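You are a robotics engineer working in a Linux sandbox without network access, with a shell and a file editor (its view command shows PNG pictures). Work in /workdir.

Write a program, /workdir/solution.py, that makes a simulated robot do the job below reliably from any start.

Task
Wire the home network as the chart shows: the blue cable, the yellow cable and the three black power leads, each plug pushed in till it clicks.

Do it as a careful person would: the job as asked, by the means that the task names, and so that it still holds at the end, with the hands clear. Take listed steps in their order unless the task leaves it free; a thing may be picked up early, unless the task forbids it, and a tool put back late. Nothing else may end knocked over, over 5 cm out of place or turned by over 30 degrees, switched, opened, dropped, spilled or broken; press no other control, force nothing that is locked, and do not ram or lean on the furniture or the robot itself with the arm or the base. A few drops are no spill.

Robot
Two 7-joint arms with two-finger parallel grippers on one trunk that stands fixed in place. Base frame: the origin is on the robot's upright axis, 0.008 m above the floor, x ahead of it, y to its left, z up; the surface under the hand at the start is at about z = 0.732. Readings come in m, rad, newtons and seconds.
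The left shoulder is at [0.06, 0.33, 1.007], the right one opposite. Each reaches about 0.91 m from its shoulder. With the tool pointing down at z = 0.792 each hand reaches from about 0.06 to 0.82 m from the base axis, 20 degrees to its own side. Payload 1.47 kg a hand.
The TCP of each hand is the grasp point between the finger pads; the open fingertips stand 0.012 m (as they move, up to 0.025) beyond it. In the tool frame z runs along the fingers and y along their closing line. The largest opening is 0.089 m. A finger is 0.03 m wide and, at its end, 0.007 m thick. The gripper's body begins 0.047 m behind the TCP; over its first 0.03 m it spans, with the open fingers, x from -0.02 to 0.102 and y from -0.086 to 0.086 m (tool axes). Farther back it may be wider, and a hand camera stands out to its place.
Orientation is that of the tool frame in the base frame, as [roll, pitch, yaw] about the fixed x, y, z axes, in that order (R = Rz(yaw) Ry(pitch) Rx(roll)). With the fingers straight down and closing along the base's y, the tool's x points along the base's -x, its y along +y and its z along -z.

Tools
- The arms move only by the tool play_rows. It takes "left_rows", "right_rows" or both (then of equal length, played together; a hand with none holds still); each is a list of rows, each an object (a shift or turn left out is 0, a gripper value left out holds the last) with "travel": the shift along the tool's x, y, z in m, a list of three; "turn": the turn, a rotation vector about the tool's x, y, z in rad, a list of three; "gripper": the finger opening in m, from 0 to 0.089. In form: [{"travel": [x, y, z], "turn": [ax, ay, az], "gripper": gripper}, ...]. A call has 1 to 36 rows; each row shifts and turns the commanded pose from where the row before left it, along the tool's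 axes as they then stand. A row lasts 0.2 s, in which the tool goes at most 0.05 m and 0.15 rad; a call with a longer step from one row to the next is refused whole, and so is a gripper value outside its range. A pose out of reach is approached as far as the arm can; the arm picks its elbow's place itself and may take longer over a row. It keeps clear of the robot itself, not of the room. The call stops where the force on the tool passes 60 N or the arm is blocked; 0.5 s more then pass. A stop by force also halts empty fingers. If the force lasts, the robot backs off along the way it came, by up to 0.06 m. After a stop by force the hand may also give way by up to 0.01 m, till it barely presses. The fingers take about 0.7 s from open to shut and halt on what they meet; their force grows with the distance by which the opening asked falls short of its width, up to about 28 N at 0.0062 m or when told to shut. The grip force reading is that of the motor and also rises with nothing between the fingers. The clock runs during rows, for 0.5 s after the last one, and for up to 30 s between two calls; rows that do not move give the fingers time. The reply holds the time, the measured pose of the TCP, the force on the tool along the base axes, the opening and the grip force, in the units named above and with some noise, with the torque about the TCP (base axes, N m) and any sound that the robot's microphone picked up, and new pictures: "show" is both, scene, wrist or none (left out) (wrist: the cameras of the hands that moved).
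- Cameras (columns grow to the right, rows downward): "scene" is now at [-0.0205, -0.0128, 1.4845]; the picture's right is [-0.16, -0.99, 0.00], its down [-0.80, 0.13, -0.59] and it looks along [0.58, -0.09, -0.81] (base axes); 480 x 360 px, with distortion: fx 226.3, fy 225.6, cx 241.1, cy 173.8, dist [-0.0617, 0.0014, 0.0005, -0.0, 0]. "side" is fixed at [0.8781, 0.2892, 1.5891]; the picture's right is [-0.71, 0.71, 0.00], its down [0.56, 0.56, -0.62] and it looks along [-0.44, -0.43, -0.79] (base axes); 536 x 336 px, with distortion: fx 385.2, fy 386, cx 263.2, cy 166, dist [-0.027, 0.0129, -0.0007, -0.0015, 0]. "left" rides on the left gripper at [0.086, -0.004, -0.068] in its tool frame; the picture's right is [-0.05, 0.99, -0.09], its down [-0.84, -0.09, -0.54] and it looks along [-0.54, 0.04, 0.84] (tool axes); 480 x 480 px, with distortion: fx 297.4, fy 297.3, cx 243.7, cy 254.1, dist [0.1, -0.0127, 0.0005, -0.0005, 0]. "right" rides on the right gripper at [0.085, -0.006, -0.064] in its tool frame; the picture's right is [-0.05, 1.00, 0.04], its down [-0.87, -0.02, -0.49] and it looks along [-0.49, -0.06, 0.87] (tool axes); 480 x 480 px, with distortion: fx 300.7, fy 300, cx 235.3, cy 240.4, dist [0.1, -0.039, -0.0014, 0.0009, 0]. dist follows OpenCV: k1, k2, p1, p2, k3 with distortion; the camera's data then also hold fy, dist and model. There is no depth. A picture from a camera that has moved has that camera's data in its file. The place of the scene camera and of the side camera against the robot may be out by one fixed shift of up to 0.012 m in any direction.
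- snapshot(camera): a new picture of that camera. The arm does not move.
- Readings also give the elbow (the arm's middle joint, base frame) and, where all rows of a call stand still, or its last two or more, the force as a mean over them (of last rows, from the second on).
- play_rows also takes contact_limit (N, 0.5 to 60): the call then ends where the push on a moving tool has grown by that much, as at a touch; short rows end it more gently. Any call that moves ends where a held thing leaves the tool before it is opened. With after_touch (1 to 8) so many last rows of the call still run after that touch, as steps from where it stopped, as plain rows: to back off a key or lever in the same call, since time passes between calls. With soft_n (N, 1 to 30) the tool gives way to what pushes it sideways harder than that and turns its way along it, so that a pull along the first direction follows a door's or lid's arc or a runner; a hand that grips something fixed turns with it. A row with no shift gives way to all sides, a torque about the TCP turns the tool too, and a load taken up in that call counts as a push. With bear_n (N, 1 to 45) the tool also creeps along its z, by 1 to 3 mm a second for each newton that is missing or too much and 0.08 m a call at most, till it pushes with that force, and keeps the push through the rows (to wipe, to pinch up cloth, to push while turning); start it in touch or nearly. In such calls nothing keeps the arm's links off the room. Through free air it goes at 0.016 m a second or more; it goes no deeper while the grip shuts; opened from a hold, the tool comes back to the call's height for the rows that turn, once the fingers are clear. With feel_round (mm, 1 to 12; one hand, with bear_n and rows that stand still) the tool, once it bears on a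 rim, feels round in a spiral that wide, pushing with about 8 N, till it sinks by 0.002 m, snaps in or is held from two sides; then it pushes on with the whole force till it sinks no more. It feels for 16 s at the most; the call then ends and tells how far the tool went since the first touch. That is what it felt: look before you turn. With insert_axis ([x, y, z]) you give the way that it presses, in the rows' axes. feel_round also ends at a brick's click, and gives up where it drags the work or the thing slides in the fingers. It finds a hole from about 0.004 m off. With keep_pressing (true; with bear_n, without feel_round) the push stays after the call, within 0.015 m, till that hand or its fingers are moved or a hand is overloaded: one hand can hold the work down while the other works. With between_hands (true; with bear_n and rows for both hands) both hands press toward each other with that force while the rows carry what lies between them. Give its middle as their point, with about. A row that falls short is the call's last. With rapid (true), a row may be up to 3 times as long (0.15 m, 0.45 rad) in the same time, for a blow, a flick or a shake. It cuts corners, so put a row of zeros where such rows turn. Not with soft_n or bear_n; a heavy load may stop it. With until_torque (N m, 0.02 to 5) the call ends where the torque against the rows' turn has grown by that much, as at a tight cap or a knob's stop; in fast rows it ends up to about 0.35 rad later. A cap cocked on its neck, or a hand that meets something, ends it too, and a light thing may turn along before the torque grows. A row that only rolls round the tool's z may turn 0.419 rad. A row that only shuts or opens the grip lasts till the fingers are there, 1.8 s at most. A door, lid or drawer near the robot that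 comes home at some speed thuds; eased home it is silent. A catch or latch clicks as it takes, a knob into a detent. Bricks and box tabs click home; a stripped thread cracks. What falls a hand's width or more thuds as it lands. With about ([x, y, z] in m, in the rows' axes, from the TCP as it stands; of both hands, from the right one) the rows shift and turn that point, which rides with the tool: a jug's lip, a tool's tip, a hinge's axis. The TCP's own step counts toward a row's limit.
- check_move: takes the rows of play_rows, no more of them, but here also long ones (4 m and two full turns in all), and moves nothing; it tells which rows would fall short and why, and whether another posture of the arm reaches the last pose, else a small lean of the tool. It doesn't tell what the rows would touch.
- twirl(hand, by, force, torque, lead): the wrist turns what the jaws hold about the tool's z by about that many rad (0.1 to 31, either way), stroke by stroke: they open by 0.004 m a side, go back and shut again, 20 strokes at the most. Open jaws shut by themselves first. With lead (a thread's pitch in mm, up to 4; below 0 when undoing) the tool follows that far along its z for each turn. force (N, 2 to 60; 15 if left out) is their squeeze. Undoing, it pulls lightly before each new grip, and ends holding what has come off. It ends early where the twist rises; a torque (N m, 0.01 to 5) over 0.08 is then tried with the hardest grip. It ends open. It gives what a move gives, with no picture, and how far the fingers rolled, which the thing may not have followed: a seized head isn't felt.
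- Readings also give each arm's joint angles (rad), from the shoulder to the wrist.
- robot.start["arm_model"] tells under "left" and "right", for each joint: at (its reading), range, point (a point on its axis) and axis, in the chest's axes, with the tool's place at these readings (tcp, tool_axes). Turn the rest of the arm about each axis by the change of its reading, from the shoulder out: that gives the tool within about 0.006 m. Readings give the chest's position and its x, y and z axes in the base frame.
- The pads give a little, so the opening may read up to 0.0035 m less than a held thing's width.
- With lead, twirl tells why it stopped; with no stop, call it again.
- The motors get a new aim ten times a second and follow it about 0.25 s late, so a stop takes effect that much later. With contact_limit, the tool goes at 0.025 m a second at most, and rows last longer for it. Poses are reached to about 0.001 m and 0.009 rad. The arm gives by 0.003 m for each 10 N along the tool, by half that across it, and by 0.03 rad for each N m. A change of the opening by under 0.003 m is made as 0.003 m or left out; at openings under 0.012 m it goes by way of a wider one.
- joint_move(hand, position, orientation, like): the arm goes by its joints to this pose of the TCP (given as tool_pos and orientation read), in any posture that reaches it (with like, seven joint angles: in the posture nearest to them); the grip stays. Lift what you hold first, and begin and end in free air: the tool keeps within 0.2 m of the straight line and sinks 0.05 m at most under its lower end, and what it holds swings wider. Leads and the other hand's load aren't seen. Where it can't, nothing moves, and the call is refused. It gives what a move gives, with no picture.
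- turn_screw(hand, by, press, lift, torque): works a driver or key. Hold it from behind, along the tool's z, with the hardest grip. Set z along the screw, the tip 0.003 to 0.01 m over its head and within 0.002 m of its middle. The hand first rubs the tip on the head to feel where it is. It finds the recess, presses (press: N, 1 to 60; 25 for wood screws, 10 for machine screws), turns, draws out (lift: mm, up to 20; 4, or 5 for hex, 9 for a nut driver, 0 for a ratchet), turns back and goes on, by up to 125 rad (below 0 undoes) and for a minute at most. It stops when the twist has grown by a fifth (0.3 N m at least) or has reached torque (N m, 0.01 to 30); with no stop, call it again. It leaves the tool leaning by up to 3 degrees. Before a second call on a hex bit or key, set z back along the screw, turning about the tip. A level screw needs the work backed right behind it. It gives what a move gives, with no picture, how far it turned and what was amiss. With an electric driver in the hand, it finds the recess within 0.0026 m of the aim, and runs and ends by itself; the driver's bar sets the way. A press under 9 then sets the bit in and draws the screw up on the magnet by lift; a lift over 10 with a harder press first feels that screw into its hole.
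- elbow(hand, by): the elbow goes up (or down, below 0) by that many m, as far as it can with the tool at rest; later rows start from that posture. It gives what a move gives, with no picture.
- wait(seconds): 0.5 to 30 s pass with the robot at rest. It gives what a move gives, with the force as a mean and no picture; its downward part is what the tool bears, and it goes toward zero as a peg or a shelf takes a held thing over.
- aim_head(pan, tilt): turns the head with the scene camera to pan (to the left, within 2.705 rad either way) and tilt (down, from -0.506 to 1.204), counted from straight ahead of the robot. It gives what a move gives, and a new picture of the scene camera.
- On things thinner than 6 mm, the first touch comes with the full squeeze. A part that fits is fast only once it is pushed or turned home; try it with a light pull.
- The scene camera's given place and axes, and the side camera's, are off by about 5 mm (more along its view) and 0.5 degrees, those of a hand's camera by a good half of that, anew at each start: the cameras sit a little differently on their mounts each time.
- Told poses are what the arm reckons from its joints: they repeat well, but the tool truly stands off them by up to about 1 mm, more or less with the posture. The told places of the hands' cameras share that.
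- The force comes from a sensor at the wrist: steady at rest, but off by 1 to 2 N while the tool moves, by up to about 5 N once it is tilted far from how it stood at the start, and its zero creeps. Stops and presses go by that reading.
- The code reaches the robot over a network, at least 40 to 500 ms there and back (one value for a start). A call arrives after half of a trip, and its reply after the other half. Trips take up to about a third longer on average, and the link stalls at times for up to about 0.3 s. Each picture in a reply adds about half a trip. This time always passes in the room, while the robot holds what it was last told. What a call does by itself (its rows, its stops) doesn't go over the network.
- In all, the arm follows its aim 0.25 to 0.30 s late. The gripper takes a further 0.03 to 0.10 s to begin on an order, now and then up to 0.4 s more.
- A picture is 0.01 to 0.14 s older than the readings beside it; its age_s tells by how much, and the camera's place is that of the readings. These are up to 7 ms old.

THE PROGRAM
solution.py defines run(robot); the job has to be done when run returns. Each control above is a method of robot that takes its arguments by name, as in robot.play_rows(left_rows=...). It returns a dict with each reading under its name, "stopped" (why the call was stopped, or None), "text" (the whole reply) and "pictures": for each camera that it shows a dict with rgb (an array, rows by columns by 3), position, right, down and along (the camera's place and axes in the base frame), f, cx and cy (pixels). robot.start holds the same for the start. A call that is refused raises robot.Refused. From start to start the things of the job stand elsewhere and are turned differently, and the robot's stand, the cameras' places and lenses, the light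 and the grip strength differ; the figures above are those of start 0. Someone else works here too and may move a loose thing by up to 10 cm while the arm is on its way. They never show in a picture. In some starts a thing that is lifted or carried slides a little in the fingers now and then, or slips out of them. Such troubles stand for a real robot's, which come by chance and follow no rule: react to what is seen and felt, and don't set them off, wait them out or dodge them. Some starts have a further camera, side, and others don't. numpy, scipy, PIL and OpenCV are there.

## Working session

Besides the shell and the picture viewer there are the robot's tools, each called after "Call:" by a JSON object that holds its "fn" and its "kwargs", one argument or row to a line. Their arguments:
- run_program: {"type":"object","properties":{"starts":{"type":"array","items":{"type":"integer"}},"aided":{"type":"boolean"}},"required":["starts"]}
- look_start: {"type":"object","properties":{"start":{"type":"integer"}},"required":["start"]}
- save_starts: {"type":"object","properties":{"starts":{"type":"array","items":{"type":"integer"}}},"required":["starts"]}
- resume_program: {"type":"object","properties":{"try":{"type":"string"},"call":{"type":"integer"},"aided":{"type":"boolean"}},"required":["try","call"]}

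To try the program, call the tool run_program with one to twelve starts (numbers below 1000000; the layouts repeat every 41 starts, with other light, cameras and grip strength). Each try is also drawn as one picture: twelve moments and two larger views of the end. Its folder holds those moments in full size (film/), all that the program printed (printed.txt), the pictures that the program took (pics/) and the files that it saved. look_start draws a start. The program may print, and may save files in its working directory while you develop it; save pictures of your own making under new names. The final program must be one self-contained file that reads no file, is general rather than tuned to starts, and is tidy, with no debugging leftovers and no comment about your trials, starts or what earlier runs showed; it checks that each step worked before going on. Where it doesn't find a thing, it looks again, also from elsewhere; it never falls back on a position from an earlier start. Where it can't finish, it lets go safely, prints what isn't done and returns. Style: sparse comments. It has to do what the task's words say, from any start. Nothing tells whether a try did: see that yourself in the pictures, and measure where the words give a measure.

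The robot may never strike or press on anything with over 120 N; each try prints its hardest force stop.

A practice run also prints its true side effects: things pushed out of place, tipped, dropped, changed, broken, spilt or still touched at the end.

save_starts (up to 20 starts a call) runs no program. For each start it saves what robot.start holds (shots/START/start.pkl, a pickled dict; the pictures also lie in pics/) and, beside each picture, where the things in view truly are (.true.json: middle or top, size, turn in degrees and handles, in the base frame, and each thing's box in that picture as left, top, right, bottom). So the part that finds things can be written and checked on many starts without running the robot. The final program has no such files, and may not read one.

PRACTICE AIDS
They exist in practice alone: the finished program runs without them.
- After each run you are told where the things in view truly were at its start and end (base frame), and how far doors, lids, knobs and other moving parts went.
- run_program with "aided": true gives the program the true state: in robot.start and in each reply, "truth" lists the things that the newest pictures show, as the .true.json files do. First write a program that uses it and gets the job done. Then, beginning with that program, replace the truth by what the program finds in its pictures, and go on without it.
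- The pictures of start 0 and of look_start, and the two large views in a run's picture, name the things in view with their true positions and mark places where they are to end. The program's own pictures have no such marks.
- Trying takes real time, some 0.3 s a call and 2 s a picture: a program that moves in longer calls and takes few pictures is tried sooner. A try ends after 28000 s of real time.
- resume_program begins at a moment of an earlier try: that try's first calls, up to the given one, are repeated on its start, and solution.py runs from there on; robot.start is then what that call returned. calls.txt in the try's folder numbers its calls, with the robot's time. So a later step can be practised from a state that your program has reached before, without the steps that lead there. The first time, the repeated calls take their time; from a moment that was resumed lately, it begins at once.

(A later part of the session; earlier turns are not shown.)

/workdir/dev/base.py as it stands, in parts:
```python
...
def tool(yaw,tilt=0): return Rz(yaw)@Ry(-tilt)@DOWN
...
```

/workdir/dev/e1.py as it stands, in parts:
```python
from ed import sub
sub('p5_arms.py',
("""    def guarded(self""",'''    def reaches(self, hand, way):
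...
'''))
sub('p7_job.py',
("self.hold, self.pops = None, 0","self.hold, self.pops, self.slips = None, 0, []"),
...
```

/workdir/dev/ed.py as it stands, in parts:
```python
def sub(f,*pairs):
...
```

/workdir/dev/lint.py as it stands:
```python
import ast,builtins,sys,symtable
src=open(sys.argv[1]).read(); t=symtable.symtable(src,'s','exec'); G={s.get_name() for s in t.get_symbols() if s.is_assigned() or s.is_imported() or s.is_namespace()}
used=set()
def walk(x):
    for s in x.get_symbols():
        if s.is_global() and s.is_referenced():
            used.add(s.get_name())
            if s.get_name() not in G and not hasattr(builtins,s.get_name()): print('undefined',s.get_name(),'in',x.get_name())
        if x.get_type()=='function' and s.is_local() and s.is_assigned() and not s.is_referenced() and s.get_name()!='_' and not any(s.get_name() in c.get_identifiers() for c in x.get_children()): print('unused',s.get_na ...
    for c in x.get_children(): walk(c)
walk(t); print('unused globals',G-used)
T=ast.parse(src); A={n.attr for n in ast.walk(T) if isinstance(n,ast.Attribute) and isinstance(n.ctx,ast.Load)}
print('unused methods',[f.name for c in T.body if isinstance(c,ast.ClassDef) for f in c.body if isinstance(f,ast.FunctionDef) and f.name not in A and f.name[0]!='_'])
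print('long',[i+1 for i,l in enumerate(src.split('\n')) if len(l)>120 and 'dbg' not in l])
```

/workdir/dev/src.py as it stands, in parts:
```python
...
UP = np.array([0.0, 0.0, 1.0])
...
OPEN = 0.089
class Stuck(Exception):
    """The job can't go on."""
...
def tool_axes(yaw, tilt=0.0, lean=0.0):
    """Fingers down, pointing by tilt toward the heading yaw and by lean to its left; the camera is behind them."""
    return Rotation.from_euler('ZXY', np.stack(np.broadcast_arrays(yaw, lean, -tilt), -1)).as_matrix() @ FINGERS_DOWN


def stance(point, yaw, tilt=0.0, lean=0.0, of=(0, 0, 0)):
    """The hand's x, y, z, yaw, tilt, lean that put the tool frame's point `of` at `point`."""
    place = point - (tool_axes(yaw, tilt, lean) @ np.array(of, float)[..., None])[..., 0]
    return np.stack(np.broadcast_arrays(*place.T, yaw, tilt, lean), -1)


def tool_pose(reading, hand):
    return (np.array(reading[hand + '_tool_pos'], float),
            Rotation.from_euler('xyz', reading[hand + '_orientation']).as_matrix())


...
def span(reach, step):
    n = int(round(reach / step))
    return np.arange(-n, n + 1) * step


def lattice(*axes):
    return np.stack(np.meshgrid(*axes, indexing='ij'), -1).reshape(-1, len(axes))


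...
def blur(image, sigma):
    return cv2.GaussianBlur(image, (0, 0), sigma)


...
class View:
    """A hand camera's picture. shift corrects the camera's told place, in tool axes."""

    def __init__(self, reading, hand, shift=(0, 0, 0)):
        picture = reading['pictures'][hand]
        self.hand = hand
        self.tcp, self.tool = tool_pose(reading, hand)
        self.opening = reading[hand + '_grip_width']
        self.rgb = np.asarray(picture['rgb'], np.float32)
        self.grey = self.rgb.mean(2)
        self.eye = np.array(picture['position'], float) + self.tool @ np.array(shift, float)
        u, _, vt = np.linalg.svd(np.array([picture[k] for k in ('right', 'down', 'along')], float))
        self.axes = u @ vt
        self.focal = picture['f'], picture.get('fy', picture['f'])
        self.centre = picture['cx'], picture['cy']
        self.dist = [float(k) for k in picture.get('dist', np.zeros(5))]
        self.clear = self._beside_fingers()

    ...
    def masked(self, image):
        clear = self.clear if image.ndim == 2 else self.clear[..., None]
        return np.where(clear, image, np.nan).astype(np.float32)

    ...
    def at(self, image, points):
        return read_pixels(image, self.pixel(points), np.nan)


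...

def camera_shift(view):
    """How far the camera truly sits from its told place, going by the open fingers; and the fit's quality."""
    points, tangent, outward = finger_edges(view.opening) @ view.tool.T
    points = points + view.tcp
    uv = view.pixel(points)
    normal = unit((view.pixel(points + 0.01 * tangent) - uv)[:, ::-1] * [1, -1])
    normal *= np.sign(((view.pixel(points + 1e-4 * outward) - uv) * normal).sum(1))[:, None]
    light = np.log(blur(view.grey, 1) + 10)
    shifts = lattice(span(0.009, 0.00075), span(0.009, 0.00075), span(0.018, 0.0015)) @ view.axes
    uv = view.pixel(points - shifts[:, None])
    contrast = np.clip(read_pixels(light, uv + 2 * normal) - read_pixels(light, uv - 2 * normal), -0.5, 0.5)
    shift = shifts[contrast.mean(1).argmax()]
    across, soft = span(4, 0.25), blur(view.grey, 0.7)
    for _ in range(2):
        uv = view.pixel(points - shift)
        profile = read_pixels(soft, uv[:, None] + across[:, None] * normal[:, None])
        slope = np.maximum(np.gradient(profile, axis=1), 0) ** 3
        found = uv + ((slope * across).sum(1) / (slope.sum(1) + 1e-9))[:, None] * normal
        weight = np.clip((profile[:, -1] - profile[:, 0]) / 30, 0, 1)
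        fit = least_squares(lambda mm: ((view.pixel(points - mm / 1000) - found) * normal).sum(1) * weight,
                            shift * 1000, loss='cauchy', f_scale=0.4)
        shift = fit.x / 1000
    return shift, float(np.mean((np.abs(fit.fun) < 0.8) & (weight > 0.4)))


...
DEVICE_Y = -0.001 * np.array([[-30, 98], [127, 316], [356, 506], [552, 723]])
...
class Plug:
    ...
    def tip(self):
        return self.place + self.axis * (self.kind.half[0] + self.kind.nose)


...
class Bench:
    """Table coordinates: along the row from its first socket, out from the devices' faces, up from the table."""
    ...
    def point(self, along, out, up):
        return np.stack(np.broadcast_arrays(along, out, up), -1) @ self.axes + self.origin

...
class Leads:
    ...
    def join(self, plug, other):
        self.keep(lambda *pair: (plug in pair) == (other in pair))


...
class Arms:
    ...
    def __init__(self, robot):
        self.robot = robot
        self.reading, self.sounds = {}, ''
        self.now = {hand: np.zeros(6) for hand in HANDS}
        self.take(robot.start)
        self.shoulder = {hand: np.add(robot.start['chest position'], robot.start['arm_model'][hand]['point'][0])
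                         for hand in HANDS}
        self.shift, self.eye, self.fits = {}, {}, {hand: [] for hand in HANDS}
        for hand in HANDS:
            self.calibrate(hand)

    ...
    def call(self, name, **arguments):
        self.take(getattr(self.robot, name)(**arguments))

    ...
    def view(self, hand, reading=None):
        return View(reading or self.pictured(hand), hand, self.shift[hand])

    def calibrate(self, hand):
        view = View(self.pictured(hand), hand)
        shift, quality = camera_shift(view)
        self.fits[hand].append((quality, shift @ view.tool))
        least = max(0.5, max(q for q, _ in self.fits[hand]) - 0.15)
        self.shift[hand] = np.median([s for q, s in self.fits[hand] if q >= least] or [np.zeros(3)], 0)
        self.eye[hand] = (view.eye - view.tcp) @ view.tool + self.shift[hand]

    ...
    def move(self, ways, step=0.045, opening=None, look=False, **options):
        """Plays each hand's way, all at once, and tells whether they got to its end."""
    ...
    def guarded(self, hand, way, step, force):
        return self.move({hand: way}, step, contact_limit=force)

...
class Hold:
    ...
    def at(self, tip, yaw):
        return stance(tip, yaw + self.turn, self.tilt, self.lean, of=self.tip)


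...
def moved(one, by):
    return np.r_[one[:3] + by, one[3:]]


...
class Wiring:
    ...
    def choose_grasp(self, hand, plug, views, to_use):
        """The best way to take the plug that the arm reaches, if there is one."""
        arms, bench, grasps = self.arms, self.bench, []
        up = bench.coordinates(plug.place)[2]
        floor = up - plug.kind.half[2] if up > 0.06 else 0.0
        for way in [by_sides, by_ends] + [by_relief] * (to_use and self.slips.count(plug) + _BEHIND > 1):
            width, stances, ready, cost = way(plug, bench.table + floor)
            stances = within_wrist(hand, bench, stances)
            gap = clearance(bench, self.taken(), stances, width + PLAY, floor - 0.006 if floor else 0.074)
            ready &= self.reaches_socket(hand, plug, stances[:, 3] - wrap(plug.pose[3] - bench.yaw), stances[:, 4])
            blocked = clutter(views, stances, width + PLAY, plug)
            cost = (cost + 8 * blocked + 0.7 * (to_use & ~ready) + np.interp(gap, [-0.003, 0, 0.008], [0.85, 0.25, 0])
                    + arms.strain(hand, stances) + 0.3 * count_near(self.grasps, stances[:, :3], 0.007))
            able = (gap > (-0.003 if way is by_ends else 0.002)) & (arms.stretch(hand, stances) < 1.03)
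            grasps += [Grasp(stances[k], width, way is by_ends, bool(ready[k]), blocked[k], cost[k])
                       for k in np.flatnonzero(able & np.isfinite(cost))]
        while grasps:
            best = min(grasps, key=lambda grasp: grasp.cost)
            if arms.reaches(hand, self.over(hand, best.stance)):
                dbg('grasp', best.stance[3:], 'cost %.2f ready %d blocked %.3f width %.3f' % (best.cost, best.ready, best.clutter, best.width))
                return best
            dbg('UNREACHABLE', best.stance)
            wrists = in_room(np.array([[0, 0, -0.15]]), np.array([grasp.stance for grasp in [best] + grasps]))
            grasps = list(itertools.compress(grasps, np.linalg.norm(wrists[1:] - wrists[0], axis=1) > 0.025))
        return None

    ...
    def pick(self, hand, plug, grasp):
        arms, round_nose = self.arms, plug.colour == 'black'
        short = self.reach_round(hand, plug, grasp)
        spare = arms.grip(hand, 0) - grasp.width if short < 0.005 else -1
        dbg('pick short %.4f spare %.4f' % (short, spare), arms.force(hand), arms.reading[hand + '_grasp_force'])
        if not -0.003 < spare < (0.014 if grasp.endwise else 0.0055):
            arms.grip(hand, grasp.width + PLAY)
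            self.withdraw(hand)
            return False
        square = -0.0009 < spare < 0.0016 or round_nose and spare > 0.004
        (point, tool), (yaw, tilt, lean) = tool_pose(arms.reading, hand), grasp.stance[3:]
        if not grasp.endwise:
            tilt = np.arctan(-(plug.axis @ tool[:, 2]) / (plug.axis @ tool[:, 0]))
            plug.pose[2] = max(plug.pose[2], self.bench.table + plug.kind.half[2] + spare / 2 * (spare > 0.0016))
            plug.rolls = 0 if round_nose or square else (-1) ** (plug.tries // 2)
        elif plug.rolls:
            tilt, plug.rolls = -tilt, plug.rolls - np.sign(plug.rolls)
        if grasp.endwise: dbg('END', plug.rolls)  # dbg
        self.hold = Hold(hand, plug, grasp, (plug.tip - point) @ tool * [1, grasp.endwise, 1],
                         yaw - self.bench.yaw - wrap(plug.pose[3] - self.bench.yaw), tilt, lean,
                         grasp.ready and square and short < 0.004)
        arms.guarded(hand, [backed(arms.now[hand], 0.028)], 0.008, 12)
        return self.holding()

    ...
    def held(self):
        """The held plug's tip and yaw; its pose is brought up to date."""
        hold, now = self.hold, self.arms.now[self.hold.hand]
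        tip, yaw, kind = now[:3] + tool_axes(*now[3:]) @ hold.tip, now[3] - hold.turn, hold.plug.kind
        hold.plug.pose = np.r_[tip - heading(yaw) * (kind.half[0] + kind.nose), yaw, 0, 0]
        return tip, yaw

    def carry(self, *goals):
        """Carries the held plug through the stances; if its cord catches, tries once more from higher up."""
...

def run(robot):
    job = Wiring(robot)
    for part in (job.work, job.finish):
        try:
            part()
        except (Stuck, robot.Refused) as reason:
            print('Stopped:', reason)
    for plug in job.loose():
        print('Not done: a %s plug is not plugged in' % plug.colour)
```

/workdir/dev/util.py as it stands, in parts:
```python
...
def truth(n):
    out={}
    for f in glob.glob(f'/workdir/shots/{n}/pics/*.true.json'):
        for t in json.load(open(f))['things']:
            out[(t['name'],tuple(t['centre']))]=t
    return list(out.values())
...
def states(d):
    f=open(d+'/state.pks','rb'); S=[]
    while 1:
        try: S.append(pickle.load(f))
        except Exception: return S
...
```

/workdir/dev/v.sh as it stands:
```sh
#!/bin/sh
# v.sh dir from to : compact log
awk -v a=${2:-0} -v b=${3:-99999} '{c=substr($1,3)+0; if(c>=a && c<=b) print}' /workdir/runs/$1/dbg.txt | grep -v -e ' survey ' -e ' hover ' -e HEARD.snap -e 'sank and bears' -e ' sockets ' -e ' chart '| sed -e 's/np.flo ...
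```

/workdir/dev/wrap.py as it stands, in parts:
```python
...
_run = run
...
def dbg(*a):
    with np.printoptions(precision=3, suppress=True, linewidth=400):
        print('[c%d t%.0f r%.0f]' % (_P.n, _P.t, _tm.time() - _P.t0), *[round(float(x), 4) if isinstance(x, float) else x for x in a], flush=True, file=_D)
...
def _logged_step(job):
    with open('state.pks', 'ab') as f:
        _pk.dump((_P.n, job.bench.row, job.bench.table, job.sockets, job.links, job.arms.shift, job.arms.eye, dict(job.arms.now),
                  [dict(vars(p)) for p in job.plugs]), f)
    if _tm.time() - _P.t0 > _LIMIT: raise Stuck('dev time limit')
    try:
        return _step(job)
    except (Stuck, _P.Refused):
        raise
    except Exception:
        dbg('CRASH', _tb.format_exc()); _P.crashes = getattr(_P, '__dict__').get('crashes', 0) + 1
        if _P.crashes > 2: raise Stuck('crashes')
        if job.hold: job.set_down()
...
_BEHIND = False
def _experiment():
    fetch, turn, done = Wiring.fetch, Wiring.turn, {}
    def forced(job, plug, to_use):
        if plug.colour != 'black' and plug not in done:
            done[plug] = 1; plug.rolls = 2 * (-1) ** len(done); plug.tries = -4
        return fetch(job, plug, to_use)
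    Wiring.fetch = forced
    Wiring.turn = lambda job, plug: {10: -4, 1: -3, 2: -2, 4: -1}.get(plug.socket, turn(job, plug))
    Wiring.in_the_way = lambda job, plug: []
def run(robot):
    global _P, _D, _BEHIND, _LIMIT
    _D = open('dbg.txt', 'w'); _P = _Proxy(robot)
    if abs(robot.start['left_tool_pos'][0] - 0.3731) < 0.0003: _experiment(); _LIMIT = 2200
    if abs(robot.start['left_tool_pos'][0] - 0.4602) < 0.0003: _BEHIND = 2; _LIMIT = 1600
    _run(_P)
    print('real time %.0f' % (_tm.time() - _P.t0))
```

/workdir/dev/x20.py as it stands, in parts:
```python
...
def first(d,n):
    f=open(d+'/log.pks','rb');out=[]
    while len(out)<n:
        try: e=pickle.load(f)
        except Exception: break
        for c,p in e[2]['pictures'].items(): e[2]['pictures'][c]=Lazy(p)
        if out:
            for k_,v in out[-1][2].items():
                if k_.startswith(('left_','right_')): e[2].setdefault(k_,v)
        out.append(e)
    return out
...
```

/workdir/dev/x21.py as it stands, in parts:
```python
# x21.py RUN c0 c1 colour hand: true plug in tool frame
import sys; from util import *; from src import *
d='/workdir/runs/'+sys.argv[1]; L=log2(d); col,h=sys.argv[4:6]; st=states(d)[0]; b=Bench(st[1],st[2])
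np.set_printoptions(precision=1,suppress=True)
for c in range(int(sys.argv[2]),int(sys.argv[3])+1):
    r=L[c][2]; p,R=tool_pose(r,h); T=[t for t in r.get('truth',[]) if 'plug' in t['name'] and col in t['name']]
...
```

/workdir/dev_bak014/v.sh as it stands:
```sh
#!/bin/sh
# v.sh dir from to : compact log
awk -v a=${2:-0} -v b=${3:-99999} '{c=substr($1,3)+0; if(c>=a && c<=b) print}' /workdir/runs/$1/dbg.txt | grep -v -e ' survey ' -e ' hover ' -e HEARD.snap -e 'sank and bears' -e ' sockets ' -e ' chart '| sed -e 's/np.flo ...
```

```bash
cd /workdir/dev; sh v.sh 015_start19 148 168 | cut -c1-170; python3 x21.py 015_start19 155 168 yellow right | cut -c1-3,20-;  sh v.sh 014_start32 194 212 | cut -c1-170; python3 x21.py 014_start32 202 208 yellow left | cut -c1-3,20-
```

```text
[c148 t393] FETCH right l7(422,173,7,-108 m0.71) socket 2 tries 1 
[c152 t401] inspect l7(423,174,6,-106 m0.67 e -2.4 1.4 -0.4 -1 t88) raw 8.0 [ 0.045 -0.06 ]
[c152 t401] grasp [-1.871 0.12 0.1 ] cov 0.31 ready 1 blocked 0.060 gap 0.064
[c152 t401] ENDS [0. 0.03 0.06 0.09 0.12 0.15 0.18 0.21] [-0.301 0.35 0. ]
[c156 t411] pick short 0.0012 spare 0.0007 [-0.6 0. -0.2] 27.9
[c158 t429] before l7(151,35,43,0 m0.67 e -2.3 0.3 0.3 0 t88)
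[c160 t433] push 14 depth -0.3 [ 1.179 0.735 5.489 -10.712 -3.571] 0.0157
[c163 t450] FEEL depth 4.0 [ 0.179 3.135 1.042 -15.691 20.479] 0.0151
[c164 t454] push 28 depth 4.0 [ 0.379 2.935 8.254 -26.703 14.528] 0.0149
[c165 t459] push 46 depth 4.0 [ 0.579 3.135 7.925 -50.713 0.591] 0.0151
[c168 t471] FEEL depth 4.3 [ 0.679 1.935 4.926 -15.713 0.405] 0.0151
155round/guarded in tool [-14.6  -1.5  25.6] at [426.3 177.2   6.9] tilt 88 hand tilt 6.9 [-0.7, 0.1, -0.4] [-0.02, -0.08, 0.01] 0.0257
156tch/pick/grip in tool [-15.2  -0.2  25.9] at [427.3 176.2   6.9] tilt 88 hand tilt 6.9 [-0.6, 0.0, -0.2] [0.0, -0.07, 0.01] 0.0157
157ded in tool [-15.1   0.2  25.5] at [423.3 177.3  34.9] tilt 88 hand tilt 6.9 [-0.6, -0.1, -0.9] [-0.01, -0.06, 0.02] 0.0157
158arded in tool [-15.3  -0.3  26.3] at [151.4  31.7  42.9] tilt 88 hand tilt 7.0 [-0.3, 0.0, 0.2] [-0.02, -0.02, 0.0] 0.0157
159sert/guarded in tool [-15.   -0.   25.3] at [151.4  25.7  44.9] tilt 88 hand tilt 7.0 [-0.3, -0.2, -0.1] [-0.02, -0.01, 0.0] 0.0157
160rded in tool [-15.5  -0.1  25.9] at [150.3  22.7  44.9] tilt 87 hand tilt 6.3 [-2.0, -0.2, 0.5] [-0.02, 0.0, 0.0] 0.0157
161sert in tool [-15.4  -0.1  25.9] at [151.4  25.7  44.9] tilt 88 hand tilt 6.9 [-0.2, -0.1, 0.1] [-0.01, 0.0, -0.02] 0.0157
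162sert/guarded in tool [-15.5   0.   26. ] at [151.4  25.7  43.9] tilt 88 hand tilt 6.9 [-0.2, 0.0, 0.0] [-0.02, 0.0, -0.01] 0.0157
163sert/feel in tool [-15.1  -0.6  26.1] at [151.3  18.7  46.9] tilt 83 hand tilt 6.0 [-1.1, -1.0, 0.5] [-0.03, -0.03, -0.03] 0.0151
164rded in tool [-15.1   0.2  26.7] at [150.3  18.7  45.9] tilt 84 hand tilt 5.4 [-2.5, 1.1, -0.5] [-0.15, 0.02, 0.01] 0.0149
165rded in tool [-15.2   0.4  25.5] at [150.3  18.7  46.9] tilt 83 hand tilt 4.0 [-5.2, -3.0, 2.7] [0.08, -0.04, -0.07] 0.0151
166sert in tool [-14.6  -0.3  26.2] at [150.4  26.7  45.9] tilt 83 hand tilt 4.1 [-0.5, 0.0, -0.1] [-0.03, -0.04, 0.0] 0.0151
167sert/guarded in tool [-14.7   0.4  26.1] at [151.4  25.7  46.9] tilt 86 hand tilt 6.8 [0.2, -0.2, 0.1] [-0.01, 0.05, 0.01] 0.0151
168sert/feel in tool [-14.9   0.3  25.9] at [150.3  18.7  45.9] tilt 85 hand tilt 6.0 [-1.1, -0.9, 0.4] [0.06, -0.02, 0.01] 0.0151
[c194 t487] FETCH left l6(-41,93,7,64 m0.91) socket 1 tries 1 
[c198 t497] inspect l6(-41,92,6,64 m0.87 e -0.5 0.1 -0.2 0 t90) raw 5.8 [-0.015 0. ]
[c198 t497] grasp [1.041 0.04 0. ] cov 0.58 ready 1 blocked 0.000 gap 0.024
[c202 t507] pick short 0.0006 spare -0.0001 [-0.3, 0.1, -0.2] 22.7
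[c204 t518] before l6(59,34,42,0 m0.87 e -1.0 -0.4 0.5 0 t94)
[c206 t521] push 14 depth 5.2 [-0.781 -0.227 -6.406 -7.002 5.59 ] 0.0152
[c207 t526] push 28 depth 15.4 [ -1.981 -2.127 -4.583 -35.002 1.593] 0.0152
[c208 t530] push 46 depth 18.7 [ -2.381 -2.527 0.398 -42.002 5.593] 0.0149
[c210 t534] lay down 0.06 0.08 -0.0897 crowd 0.0
202tch/pick/grip in tool [-10.5  -0.2  20.3] at [-44.   91.3   6.7] tilt 90 hand tilt 2.3 [-0.3, 0.1, -0.2] [0.0, -0.03, -0.01] 0.0149
203ded in tool [-9.7 -0.1 20.4] at [-41.9  92.1  34.7] tilt 90 hand tilt 2.3 [0.0, 0.0, -0.6] [0.01, -0.01, -0.02] 0.0149
204arded in tool [-10.1   0.4  20.9] at [59.3 32.2 41.7] tilt 94 hand tilt 2.5 [-0.1, -0.1, -0.7] [0.02, 0.01, -0.01] 0.0152
205sert/guarded in tool [-9.7  0.2 20.9] at [59.9 28.2 42.7] tilt 93 hand tilt 1.9 [0.1, 0.1, -0.8] [-0.03, 0.02, 0.0] 0.0152
206rded in tool [-9.9 -0.  20.4] at [60.2 19.1 42.7] tilt 94 hand tilt 1.9 [-0.6, -0.4, -0.8] [0.06, 0.02, -0.02] 0.0152
207rded in tool [-0.7  0.3 19.2] at [60.1 18.1 41.7] tilt 95 hand tilt 0.3 [-21.5, 5.9, 2.7] [0.14, 0.47, 0.14] 0.0152
208rded in tool [ 2.6  0.4 17.8] at [60.1 18.1 42.7] tilt 95 hand tilt -0.1 [-54.5, 17.0, 15.8] [-0.15, 0.1, 0.48] 0.0149
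```

```bash
cd /workdir/dev; cat > x22.py <<'E'
from x20 import *
done=set()
for d in sorted(glob.glob('/workdir/runs/01[4-9]_*'))[::-1]:
    n=int(d.split('start')[1])
    if n in done or n not in (16,14,19,21,37,12,9,32,5,10): continue
    done.add(n); st=states(d)[0]; L=first(d,st[0]+1); b=Bench(st[1],st[2]); o='%2d'%n
    for h,dev in (('left',1),('right',3)):
        X={k:[] for k in 'WFDGKT'}
        for e in L:
            if h in e[2]['pictures'] and ('measure' in e[0] or 'survey' in e[0]):
                v=View(e[2],h,st[5][h]); im=v.masked(blur(v.rgb,.8))
                if 'measure' in e[0]:
                    f=lambda k:np.linspace(-DEVICE_Y[k][0]+.01,-DEVICE_Y[k][1]-.01,20)
                    X['W'].append(v.at(im,b.point(*lattice(f(dev),[-.01,-.02,-.03,-.04],[.071]).T)))
                    X['F'].append(v.at(im,b.point(*lattice(f(dev),[0],np.arange(.03,.068,.004)).T)))
                    X['D'].append(v.at(im,b.point(*lattice(f(dev-1),[0],np.arange(.03,.068,.004)).T)))
                    X['G'].append(v.at(blur(v.rgb,.8),lattice(span(.01,.002),[-.0445,.0445],np.arange(-.02,.008,.002))@v.tool.T+v.tcp))
                else:
                    X['T'].append(v.at(im,b.point(*lattice(np.arange(-0.08, 0.78, 0.01), np.arange(0.02, 0.29, 0.01), [0]).T)))
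                    for t in e[2].get('truth',[]):
                        if 'plug' in t['name'] and 'black' in t['name']: X['K'].append(v.at(im,np.array([t['centre']])))
        def w(x):
            r,g,bl=np.nanmedian(np.concatenate(x),0); return '%3d/%3d'%(r/g*100,bl/g*100)
        o+=' | '+' '.join(k+w(X[k]) for k in X)
    print(o)
E
python3 x22.py 2>&1 | grep -v Warn
```

```text
 5 | W109/ 96 F114/ 91 D120/ 82 G110/ 90 K110/ 94 T111/ 77 | W 99/ 94 F103/ 87 D 99/ 91 G102/ 94 K100/ 99 T101/ 79
21 | W 92/ 99 F 99/ 94 D 99/ 76 G 95/ 97 K 91/102 T106/ 78 | W102/ 94 F111/ 87 D105/ 91 G104/ 88 K102/ 93 T119/ 74
19 | W107/102 F115/ 97 D114/ 58 G107/ 92 K104/ 97 T116/ 67 | W107/ 86 F114/ 82 D110/ 80 G109/ 79 K108/ 84 T114/ 56
16 | W106/105 F109/ 96 D124/ 87 G112/100 K109/111 T126/ 93 | W 80/112 F 86/108 D 78/106 G 78/113 K 78/112 T 95/ 98
 9 | W104/ 88 F107/ 81 D131/ 74 G110/ 84 K103/ 88 T116/ 71 | W107/101 F111/ 94 D111/101 G109/ 93 K108/100 T120/ 81
37 | W102/ 94 F106/ 88 D118/ 77 G103/ 87 K102/ 92 T113/ 85 | W 94/102 F 99/ 93 D 97/ 99 G 96/ 96 K 95/103 T105/ 91
12 | W105/ 96 F112/ 90 D118/ 63 G109/ 88 K101/100 T122/ 80 | W101/ 97 F107/ 90 D102/ 99 G103/ 92 K104/ 98 T115/ 83
10 | W 92/ 95 F 97/ 89 D 99/ 73 G 95/ 92 K 93/100 T102/ 72 | W100/101 F106/ 93 D103/ 97 G102/ 96 K100/104 T114/ 80
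32 | W 99/ 91 F103/ 85 D109/ 71 G105/ 85 K 99/ 89 T117/ 72 | W103/ 93 F109/ 86 D104/ 90 G104/ 87 K104/ 95 T119/ 74
14 | W100/102 F106/ 99 D107/ 75 G103/100 K100/103 T114/ 86 | W 99/ 98 F103/ 94 D102/ 95 G102/ 94 K102/102 T112/ 83
```

```bash
cd /workdir/dev; cat > /tmp/e.py <<'E'
from ed import sub
sub('p1_cam.py',
 ('''shift corrects the camera's told place, in tool axes."""

    def __init__(self, reading, hand, shift=(0, 0, 0)):''','''shift corrects the camera's told place, in tool axes; cast, its colours."""

    def __init__(self, reading, hand, shift=(0, 0, 0), cast=1.0):'''),
 ("np.asarray(picture['rgb'], np.float32)","(np.asarray(picture['rgb']) / cast).astype(np.float32)"),
 ('''def camera_shift(view):''','''def colour_cast(view):
    """The camera's gain for each colour, going by the open fingers' grey pads, which the table lights warmly."""
    pads = lattice(span(0.01, 0.002), [-OPEN / 2, OPEN / 2], np.arange(-0.02, 0.008, 0.002)) @ view.tool.T + view.tcp
    colour = (np.nanmedian(view.at(blur(view.rgb, 1.5), pads), 0) + 0.5) / [1.03, 1, 0.94]
    return colour / colour.mean()


def camera_shift(view):'''))
sub('p5_arms.py',
 ("self.shift, self.eye, self.fits = {}, {}, {hand","self.shift, self.cast, self.eye, self.fits = {}, {}, {}, {hand"),
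 ("hand, self.shift[hand])","hand, self.shift[hand], self.cast[hand])"),
 (("        self.fits[hand].append(","        self.eye[hand] ="),'''        self.fits[hand].append((quality, shift @ view.tool, colour_cast(view)))
        qualities, shifts, casts = map(np.array, zip(*self.fits[hand]))
        good = qualities >= max(0.5, qualities.max() - 0.15)
        self.shift[hand] = np.median(shifts[good], 0) if good.any() else np.zeros(3)
        self.cast[hand] = np.median(casts, 0)
'''))
sub('p7_job.py',
 ("np.array([grasp.stance for grasp in [best] + grasps]))\n","np.array([one.stance for one in [best] + grasps]))[:, 0]\n"),
 ("else (-1) ** (plug.tries // 2)","else (1, 1, -1, -1)[plug.tries % 4]"))
sub('wrap.py',("job.arms.shift, job.arms.eye,","job.arms.shift, job.arms.cast,"),
 (("def _experiment():","def run(robot):"),'''def _experiment(colour, trials):
    def urgency(job, plug): return (plug.colour != colour, plug.end != 'left')
    Wiring.urgency = urgency
    Wiring.in_the_way = lambda job, plug: []
    Wiring.stranded = lambda job: []
    def insert(job):
        arms, bench, hold = job.arms, job.bench, job.hold
        if not hold.firm: return
        hand, plug, mouth = hold.hand, hold.plug, job.sockets[hold.plug.socket]
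        def at(out, up=0.0, e=(0, 0, 0)):
            return stance(mouth + bench.out * out + UP * up, bench.yaw + hold.turn + e[0], hold.tilt + e[1], hold.lean + e[2], of=hold.tip)
        job.carry(at(0.08, 0.02), at(0.012, 0.018), at(0.008))
        ahead = -bench.out @ tool_axes(*at(0)[3:]); f0 = arms.force(hand)
        def st(k):
            T = [t for t in _P.truth[max(_P.truth)] if 'plug' in t['name'] and colour in t['name']]
            p, R = tool_pose(arms.reading, hand); t = min(T, key=lambda t: np.linalg.norm(t['centre'] - p))
            dbg('X', k, 'tip', np.round((job.held()[0] - mouth) @ bench.axes.T * 1000, 1), 'rot', np.round(np.degrees(arms.now[hand] - at(0))[3:], 1), 'true', np.round((t['centre'] - mouth) @ bench.axes.T * 1000), t['tilt'] - 90, round(t['yaw'] + 90 - np.degrees(bench.yaw)),
                'slip', round(((t['centre'] - p) @ R)[0] * 1000), 'F', np.round((arms.force(hand) - f0) @ bench.axes.T), 'M', np.round(np.array(arms.reading[hand + '_ft_torque']) @ bench.axes.T, 2), 'SNAP' * ('snap' in str(arms.reading.get('heard'))))
        exec(trials, {**globals(), **locals()})
        raise Stuck('experiment over')
    Wiring.insert = insert
_TRIALS = """
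def press(rows=[{}] * 3, **k):
    try: arms.call('play_rows', **{hand + '_rows': rows}, about=hold.tip.tolist(), insert_axis=ahead.tolist(), **k)
    except _P.Refused as r: dbg('REFUSED', r)
    st(str(k))
def out():
    arms.guarded(hand, [moved(arms.now[hand], bench.out * 0.02)], 0.002, 40); st('out')
R = tool_axes(*at(0)[3:])
def wig(a, n=2):
    return [{'turn': (s * a / n * ax @ R).tolist()} for ax in bench.axes for s in [1] * n + [-1] * 2 * n + [1] * n]
for e, how in [((0, 0, 0), 's'), ((0, .09, 0), 's'), ((0, -.09, 0), 's'), ((0, 0, .09), 's'), ((.09, 0, 0), 's'), ((0, .09, 0), 'f'), ((0, -.09, 0), 'f'), ((0, .09, 0), 'w'), ((0, -.09, 0), 'w')]:
    dbg('TRIAL', e, how); n = arms.sounds.count('snap'); ok = lambda: arms.sounds.count('snap') > n
    arms.move({hand: [at(0.008, 0, e)]}); st('ready')
    arms.guarded(hand, [at(-0.017, 0, e)], 0.002, 8); st('p8')
    for force in (10, 14, 19):
        if not ok():
            if how == 's': press([{}] * 12, bear_n=force, soft_n=1)
            if how == 'f': press(bear_n=force, feel_round=2)
            if how == 'w': press([{}] * 3 + wig(0.1), bear_n=force)
    out()
"""
'''),
 (("    if abs(robot.start['left_tool_pos'][0] - 0.3731)","    _run(_P)"),"    _experiment('yellow', _TRIALS)\n"))
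E
PYTHONPATH=. python3 /tmp/e.py; sh build.sh; python3 lint.py src.py | grep -v -E 'unused|dbg|tell'
```

```text
undefined _BEHIND in choose_grasp
long [544, 602, 1056]
```

Call:
{"fn": "run_program", "kwargs": {
  "starts": [25,32],
  "aided": true
}}

```text
start 25: the program ran to its end; ended at 304 s after 96 calls; force stops 0; side effects: none; picture: runs/017_start25/film.png
truly, at the start (base frame, m): blue network cable middle [0.412, 0.01, 0.738]; blue network plug middle [0.378, 0.248, 0.739], turned -50.0 degrees; blue network plug middle [0.364, -0.245, 0.738], turned 139.0 degrees; yellow network cable middle [0.334, 0.049, 0.735]; yellow network plug middle [0.292, 0.252, 0.738], turned 34.0 degrees; yellow network plug middle [0.29, -0.162, 0.738], turned 177.0 degrees; black power lead middle [0.467, 0.038, 0.734]; black power plug middle [0.42, 0.282, 0.738], turned 64.0 degrees; black power plug middle [0.48, -0.209, 0.738], turned 179.0 degrees; black power lead middle [0.441, -0.093, 0.735]; black power plug middle [0.42, 0.146, 0.738], turned 57.0 degrees; black power plug middle [0.418, -0.34, 0.738], turned 131.0 degrees; black power lead middle [0.497, -0.041, 0.734]; black power plug middle [0.513, 0.235, 0.738], turned -17.0 degrees; black power plug middle [0.56, -0.309, 0.738], turned -167.0 degrees
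truly, at the end (base frame, m): blue network cable middle [0.416, 0.014, 0.737]; blue network plug middle [0.386, 0.264, 0.738], turned -45.0 degrees; blue network plug middle [0.364, -0.245, 0.738], turned 139.0 degrees; yellow network cable middle [0.372, 0.101, 0.739]; yellow network plug middle [0.529, 0.248, 0.75], turned -62.0 degrees; yellow network plug middle [0.307, -0.098, 0.738], turned -169.0 degrees; black power lead middle [0.466, 0.039, 0.734]; black power plug middle [0.42, 0.282, 0.738], turned 64.0 degrees; black power plug middle [0.479, -0.209, 0.738], turned 179.0 degrees; black power lead middle [0.441, -0.093, 0.735]; black power plug middle [0.42, 0.146, 0.738], turned 57.0 degrees; black power plug middle [0.418, -0.34, 0.738], turned 131.0 degrees; black power lead middle [0.497, -0.041, 0.734]; black power plug middle [0.513, 0.235, 0.738], turned -17.0 degrees; black power plug middle [0.56, -0.309, 0.738], turned -167.0 degrees
Stopped: experiment over
Not done: a black plug is not plugged in
Not done: a black plug is not plugged in
Not done: a black plug is not plugged in
Not done: a black plug is not plugged in
Not done: a black plug is not plugged in
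Not done: a black plug is not plugged in
Not done: a yellow plug is not plugged in
Not done: a yellow plug is not plugged in
Not done: a blue plug is not plugged in
Not done: a blue plug is not plugged in
real time 432

start 32: the program ran to its end; ended at 337 s after 97 calls; force stops 0; side effects: none; picture: runs/017_start32/film.png
truly, at the start (base frame, m): blue network cable middle [0.314, -0.007, 0.74]; blue network plug middle [0.407, 0.269, 0.744], turned -36.0 degrees; blue network plug middle [0.288, -0.306, 0.744], turned 178.0 degrees; yellow network cable middle [0.397, 0.06, 0.74]; yellow network plug middle [0.497, 0.259, 0.744], turned -30.0 degrees; yellow network plug middle [0.328, -0.15, 0.744], turned 166.0 degrees; black power lead middle [0.443, -0.154, 0.739]; black power plug middle [0.495, 0.117, 0.743], turned -13.0 degrees; black power plug middle [0.419, -0.432, 0.743], turned 166.0 degrees; black power lead middle [0.422, -0.084, 0.742]; black power plug middle [0.393, 0.181, 0.743], turned 0.0 degrees; black power plug middle [0.402, -0.343, 0.743], turned -135.0 degrees; black power lead middle [0.522, -0.11, 0.739]; black power plug middle [0.562, 0.165, 0.743], turned 5.0 degrees; black power plug middle [0.521, -0.387, 0.743], turned 179.0 degrees
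truly, at the end (base frame, m): blue network cable middle [0.314, -0.007, 0.74]; blue network plug middle [0.407, 0.27, 0.744], turned -36.0 degrees; blue network plug middle [0.288, -0.306, 0.744], turned 178.0 degrees; yellow network cable middle [0.382, 0.05, 0.74]; yellow network plug middle [0.532, 0.206, 0.744], turned -55.0 degrees; yellow network plug middle [0.314, -0.15, 0.744], turned 175.0 degrees; black power lead middle [0.443, -0.154, 0.739]; black power plug middle [0.495, 0.117, 0.743], turned -13.0 degrees; black power plug middle [0.419, -0.432, 0.743], turned 166.0 degrees; black power lead middle [0.405, -0.085, 0.74]; black power plug middle [0.369, 0.191, 0.743], turned 0.0 degrees; black power plug middle [0.4, -0.358, 0.743], turned -156.0 degrees; black power lead middle [0.522, -0.11, 0.739]; black power plug middle [0.563, 0.166, 0.743], turned 2.0 degrees; black power plug middle [0.521, -0.387, 0.743], turned 179.0 degrees
Stopped: experiment over
Not done: a black plug is not plugged in
Not done: a black plug is not plugged in
Not done: a black plug is not plugged in
Not done: a black plug is not plugged in
Not done: a black plug is not plugged in
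Not done: a black plug is not plugged in
Not done: a yellow plug is not plugged in
Not done: a yellow plug is not plugged in
Not done: a blue plug is not plugged in
Not done: a blue plug is not plugged in
real time 644
```

```bash
cd /workdir/dev; cat > x.sh <<'E'
grep -E '\] (X|TRIAL|REFUSED|STOP|CRASH|HEARD)' ../runs/$1/dbg.txt | sed -E "s/^\[c[0-9]+ t[0-9]+ r[0-9]+\] //; s/^X //; s/ +/ /g; s/\[ /[/g; s/\. / /g; s/\.\]/]/g; s/ \]/]/g; s/'//g; s/bear_n: //; s/-0 /0 /g" | cut -c1-170
E
sh x.sh 017_start25 | head -60
```

```text
TRIAL (0, 0, 0) s
ready tip [0.3 8.5 0.2] rot [-0.1 -0.2 -0.1] true [0 31 1] 0 0 slip -12 F [0 0 -0] M [0.02 -0.06 0.02] 
p8 tip [0 -4.2 0.2] rot [-0.1 0.3 -0.2] true [0 18 -0] 0 0 slip -12 F [0 0 -0] M [0.05 0 0.01] 
{10, soft_n: 1} tip [0 -5.3 0.2] rot [-0.3 -0.4 -0.2] true [0 17 1] 0 0 slip -12 F [0 10 -0] M [-0.15 -0.04 0.03] 
{14, soft_n: 1} tip [-0.1 -5.8 0.1] rot [-0.5 0.9 -0.1] true [0 17 -0] 1 0 slip -11 F [0 14 -1] M [-0.34 -0.03 0] 
HEARD snap
{19, soft_n: 1} tip [-0.2 -9.5 0.7] rot [0 2.4 0.2] true [0 13 -0] 2 0 slip -12 F [0 20 -1] M [-0.65 -0.03 0.07] SNAP
out tip [-0.7 -8 3.9] rot [0.1 4.8 -0.2] true [0 14 1] -2 0 slip -12 F [7 -16 -12] M [0.03 0 -0.17] 
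TRIAL (0, 0.09, 0) s
HEARD pop
ready tip [-2.4 13.4 2.1] rot [0.4 4.5 0.1] true [-2 36 -1] -3 0 slip -11 F [0 0 -0] M [0.05 -0.02 0.02] 
p8 tip [-1.1 3.6 0.6] rot [0.4 5 0.1] true [-1 26 -3] -2 0 slip -11 F [0 1 0] M [-0.03 -0.03 0.01] 
{10, soft_n: 1} tip [-1 3.7 0.4] rot [0.3 4.2 0.3] true [-1 26 -2] -3 0 slip -11 F [-1 9 0] M [-0.23 -0.04 0.03] 
{14, soft_n: 1} tip [-1 3.6 0.4] rot [0.2 4.4 0] true [-1 26 -2] -3 0 slip -11 F [0 14 -2] M [-0.4 -0.06 0.05] 
{19, soft_n: 1} tip [-1 3.7 0.3] rot [0.1 6.9 -0.2] true [-1 26 -3] -1 0 slip -11 F [0 20 -4] M [-0.63 -0.02 0.07] 
out tip [-3.1 11.8 7.3] rot [0.3 9 -0.3] true [-3 34 2] 2 0 slip -11 F [0 0 -0] M [-0.05 0.01 0.01] 
TRIAL (0, -0.09, 0) s
ready tip [0.3 8 -1] rot [-0.3 -5.2 -0.1] true [0 31 -0] -12 -1 slip -11 F [0 0 -0] M [0.09 -0.02 0] 
p8 tip [0.2 2.6 -0.7] rot [-0.2 -5.3 0] true [0 25 -0] -13 0 slip -11 F [0 0 -0] M [-0.03 0 0.01] 
{10, soft_n: 1} tip [0.6 2.3 0] rot [0.1 -6.2 -0.1] true [0 25 1] -13 0 slip -11 F [1 8 1] M [-0.21 -0.06 0.04] 
{14, soft_n: 1} tip [0.6 2.3 -0.1] rot [0 -4.9 -0.3] true [0 25 1] -12 0 slip -11 F [1 15 2] M [-0.35 -0.05 0.08] 
{19, soft_n: 1} tip [0.8 2.5 -0] rot [0.1 -2.3 -0.6] true [0 25 -0] -10 0 slip -11 F [0 18 -2] M [-0.56 -0.03 0.1] 
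out tip [-1.2 10.6 4.5] rot [0.4 -0.4 -0.7] true [-1 34 3] -7 0 slip -11 F [0 0 -0] M [-0.02 -0.09 0.03] 
TRIAL (0, 0, 0.09) s
ready tip [0.1 8.2 -0.1] rot [-0.1 -0.1 5.4] true [0 31 -1] -7 0 slip -11 F [0 0 -0] M [0.04 -0.06 0.01] 
p8 tip [0.1 2.5 -0.3] rot [-0.1 0 5.3] true [0 26 -1] -7 0 slip -10 F [0 0 -0] M [0 -0.01 0.01] 
{10, soft_n: 1} tip [0.2 2.6 -0.2] rot [-0.4 -1 5.3] true [0 26 -1] -8 -1 slip -10 F [-1 11 1] M [-0.25 -0.01 -0.01] 
{14, soft_n: 1} tip [0 2.6 -0.2] rot [-0.6 0 5.4] true [0 26 -1] -7 -1 slip -10 F [0 14 -0] M [-0.34 -0.06 -0.01] 
{19, soft_n: 1} tip [0.1 2.7 -0.3] rot [-0.2 2.4 5.3] true [0 26 -2] -5 0 slip -11 F [0 20 -3] M [-0.59 -0.08 -0.01] 
out tip [-2.1 10.2 6.5] rot [0.4 4.5 5.2] true [-2 34 3] -2 0 slip -10 F [0 0 -0] M [0.01 -0.06 0.02] 
TRIAL (0.09, 0, 0) s
ready tip [0.9 8.5 -0.8] rot [5.1 0.1 0.2] true [3 32 -2] -7 5 slip -10 F [0 0 -0] M [0.02 -0.06 0.02] 
p8 tip [0.5 2.2 -0.2] rot [5.1 0.1 0.3] true [2 26 -1] -6 5 slip -10 F [0 1 0] M [0 0 -0.01] 
{10, soft_n: 1} tip [0.6 2.1 -0.5] rot [4.7 -0.8 0.4] true [2 26 -1] -7 5 slip -10 F [0 11 1] M [-0.19 -0.03 -0.03] 
{14, soft_n: 1} tip [0.5 2.1 -0.5] rot [4.3 0.3 0.5] true [2 26 -2] -6 4 slip -10 F [1 13 -2] M [-0.38 -0.02 -0.06] 
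{19, soft_n: 1} tip [0.5 2.6 -0.6] rot [4 3 0.5] true [2 26 -3] -4 4 slip -10 F [1 20 -3] M [-0.57 -0.03 -0.06] 
out tip [-1.5 9.3 6] rot [4.6 5 0.2] true [0 33 3] -1 4 slip -10 F [0 0 -0] M [-0.01 -0.04 0.02] 
TRIAL (0, 0.09, 0) f
ready tip [-0.4 8.7 -0.5] rot [0 5.6 0.2] true [0 32 -4] 0 -1 slip -10 F [0 0 0] M [-0.01 -0.03 0.02] 
p8 tip [0.3 2 -0.7] rot [0 5.1 0.1] true [0 26 -4] -1 0 slip -10 F [0 1 0] M [0 0.01 0.01] 
STOP stopped in row 3 (left hand): it sank and bears again, or is held from two sides; the commanded pose is now the measured one
{10, feel_round: 2} tip [-0.2 -6.1 2.9] rot [0 4.3 0.2] true [0 18 -0] 1 0 slip -10 F [0 0 0] M [-0.02 -0.04 0.02] 
HEARD snap
STOP stopped in row 3 (left hand): it sank and bears again, or is held from two sides; the commanded pose is now the measured one
{14, feel_round: 2} tip [0.1 -11.1 3.1] rot [-0.2 3.3 0.3] true [0 13 1] -1 0 slip -10 F [0 2 -0] M [0.05 -0.02 0.05] SNAP
HEARD pop
out tip [-0.2 9.3 3.4] rot [-0.2 3.3 0.3] true [0 33 1] -1 0 slip -10 F [1 0 0] M [0.01 -0.11 0.03] 
TRIAL (0, -0.09, 0) f
ready tip [-0.2 7.7 -0.4] rot [-0.3 -4.9 0.2] true [0 32 1] -9 0 slip -10 F [0 0 -0] M [0 -0.06 0.01] 
p8 tip [0.4 1.1 -0.1] rot [0.1 -5.2 -0.2] true [0 25 1] -9 0 slip -10 F [1 1 0] M [0.05 -0.08 0.01] 
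STOP stopped in row 3 (left hand): it sank and bears again, or is held from two sides; the commanded pose is now the measured one
{10, feel_round: 2} tip [0.1 -4.5 1.3] rot [0 -5.8 -0.2] true [0 20 3] -7 0 slip -9 F [1 1 0] M [0.06 0.02 0.01] 
{14, feel_round: 2} tip [-0.3 -5.6 0.8] rot [0.1 -5.9 -1.2] true [0 19 2] -4 0 slip -9 F [1 6 4] M [0.05 -0.15 0.01] 
{19, feel_round: 2} tip [-0.4 -6.9 0.3] rot [-0.2 -6.3 0.3] true [0 18 2] -3 0 slip -9 F [2 7 0] M [-0.02 0.08 0] 
out tip [-1.9 9.8 1.5] rot [0.2 -5.9 -0.3] true [-2 35 2] -4 0 slip -9 F [0 0 0] M [0.01 -0.07 0.02] 
TRIAL (0, 0.09, 0) w
ready tip [0.1 8 -0.7] rot [-0.1 5.3 -0] true [0 33 -5] 7 0 slip -9 F [0 0 0] M [-0.05 0 0.01] 
p8 tip [-0.7 0.5 -0] rot [0 5.2 -0.1] true [-1 25 -4] 7 0 slip -9 F [0 1 -0] M [0.06 -0.05 0.02] 
{10} tip [-0.3 -3.6 -0.4] rot [-0.4 4.7 0.2] true [0 21 -3] 10 -1 slip -9 F [-2 8 1] M [-0.21 0 0.04] 
{14} tip [-0.3 -7.7 -1] rot [-0.4 4.2 0.2] true [0 19 -1] 6 -1 slip -8 F [-1 13 2] M [-0.26 -0.27 0.01] 
```

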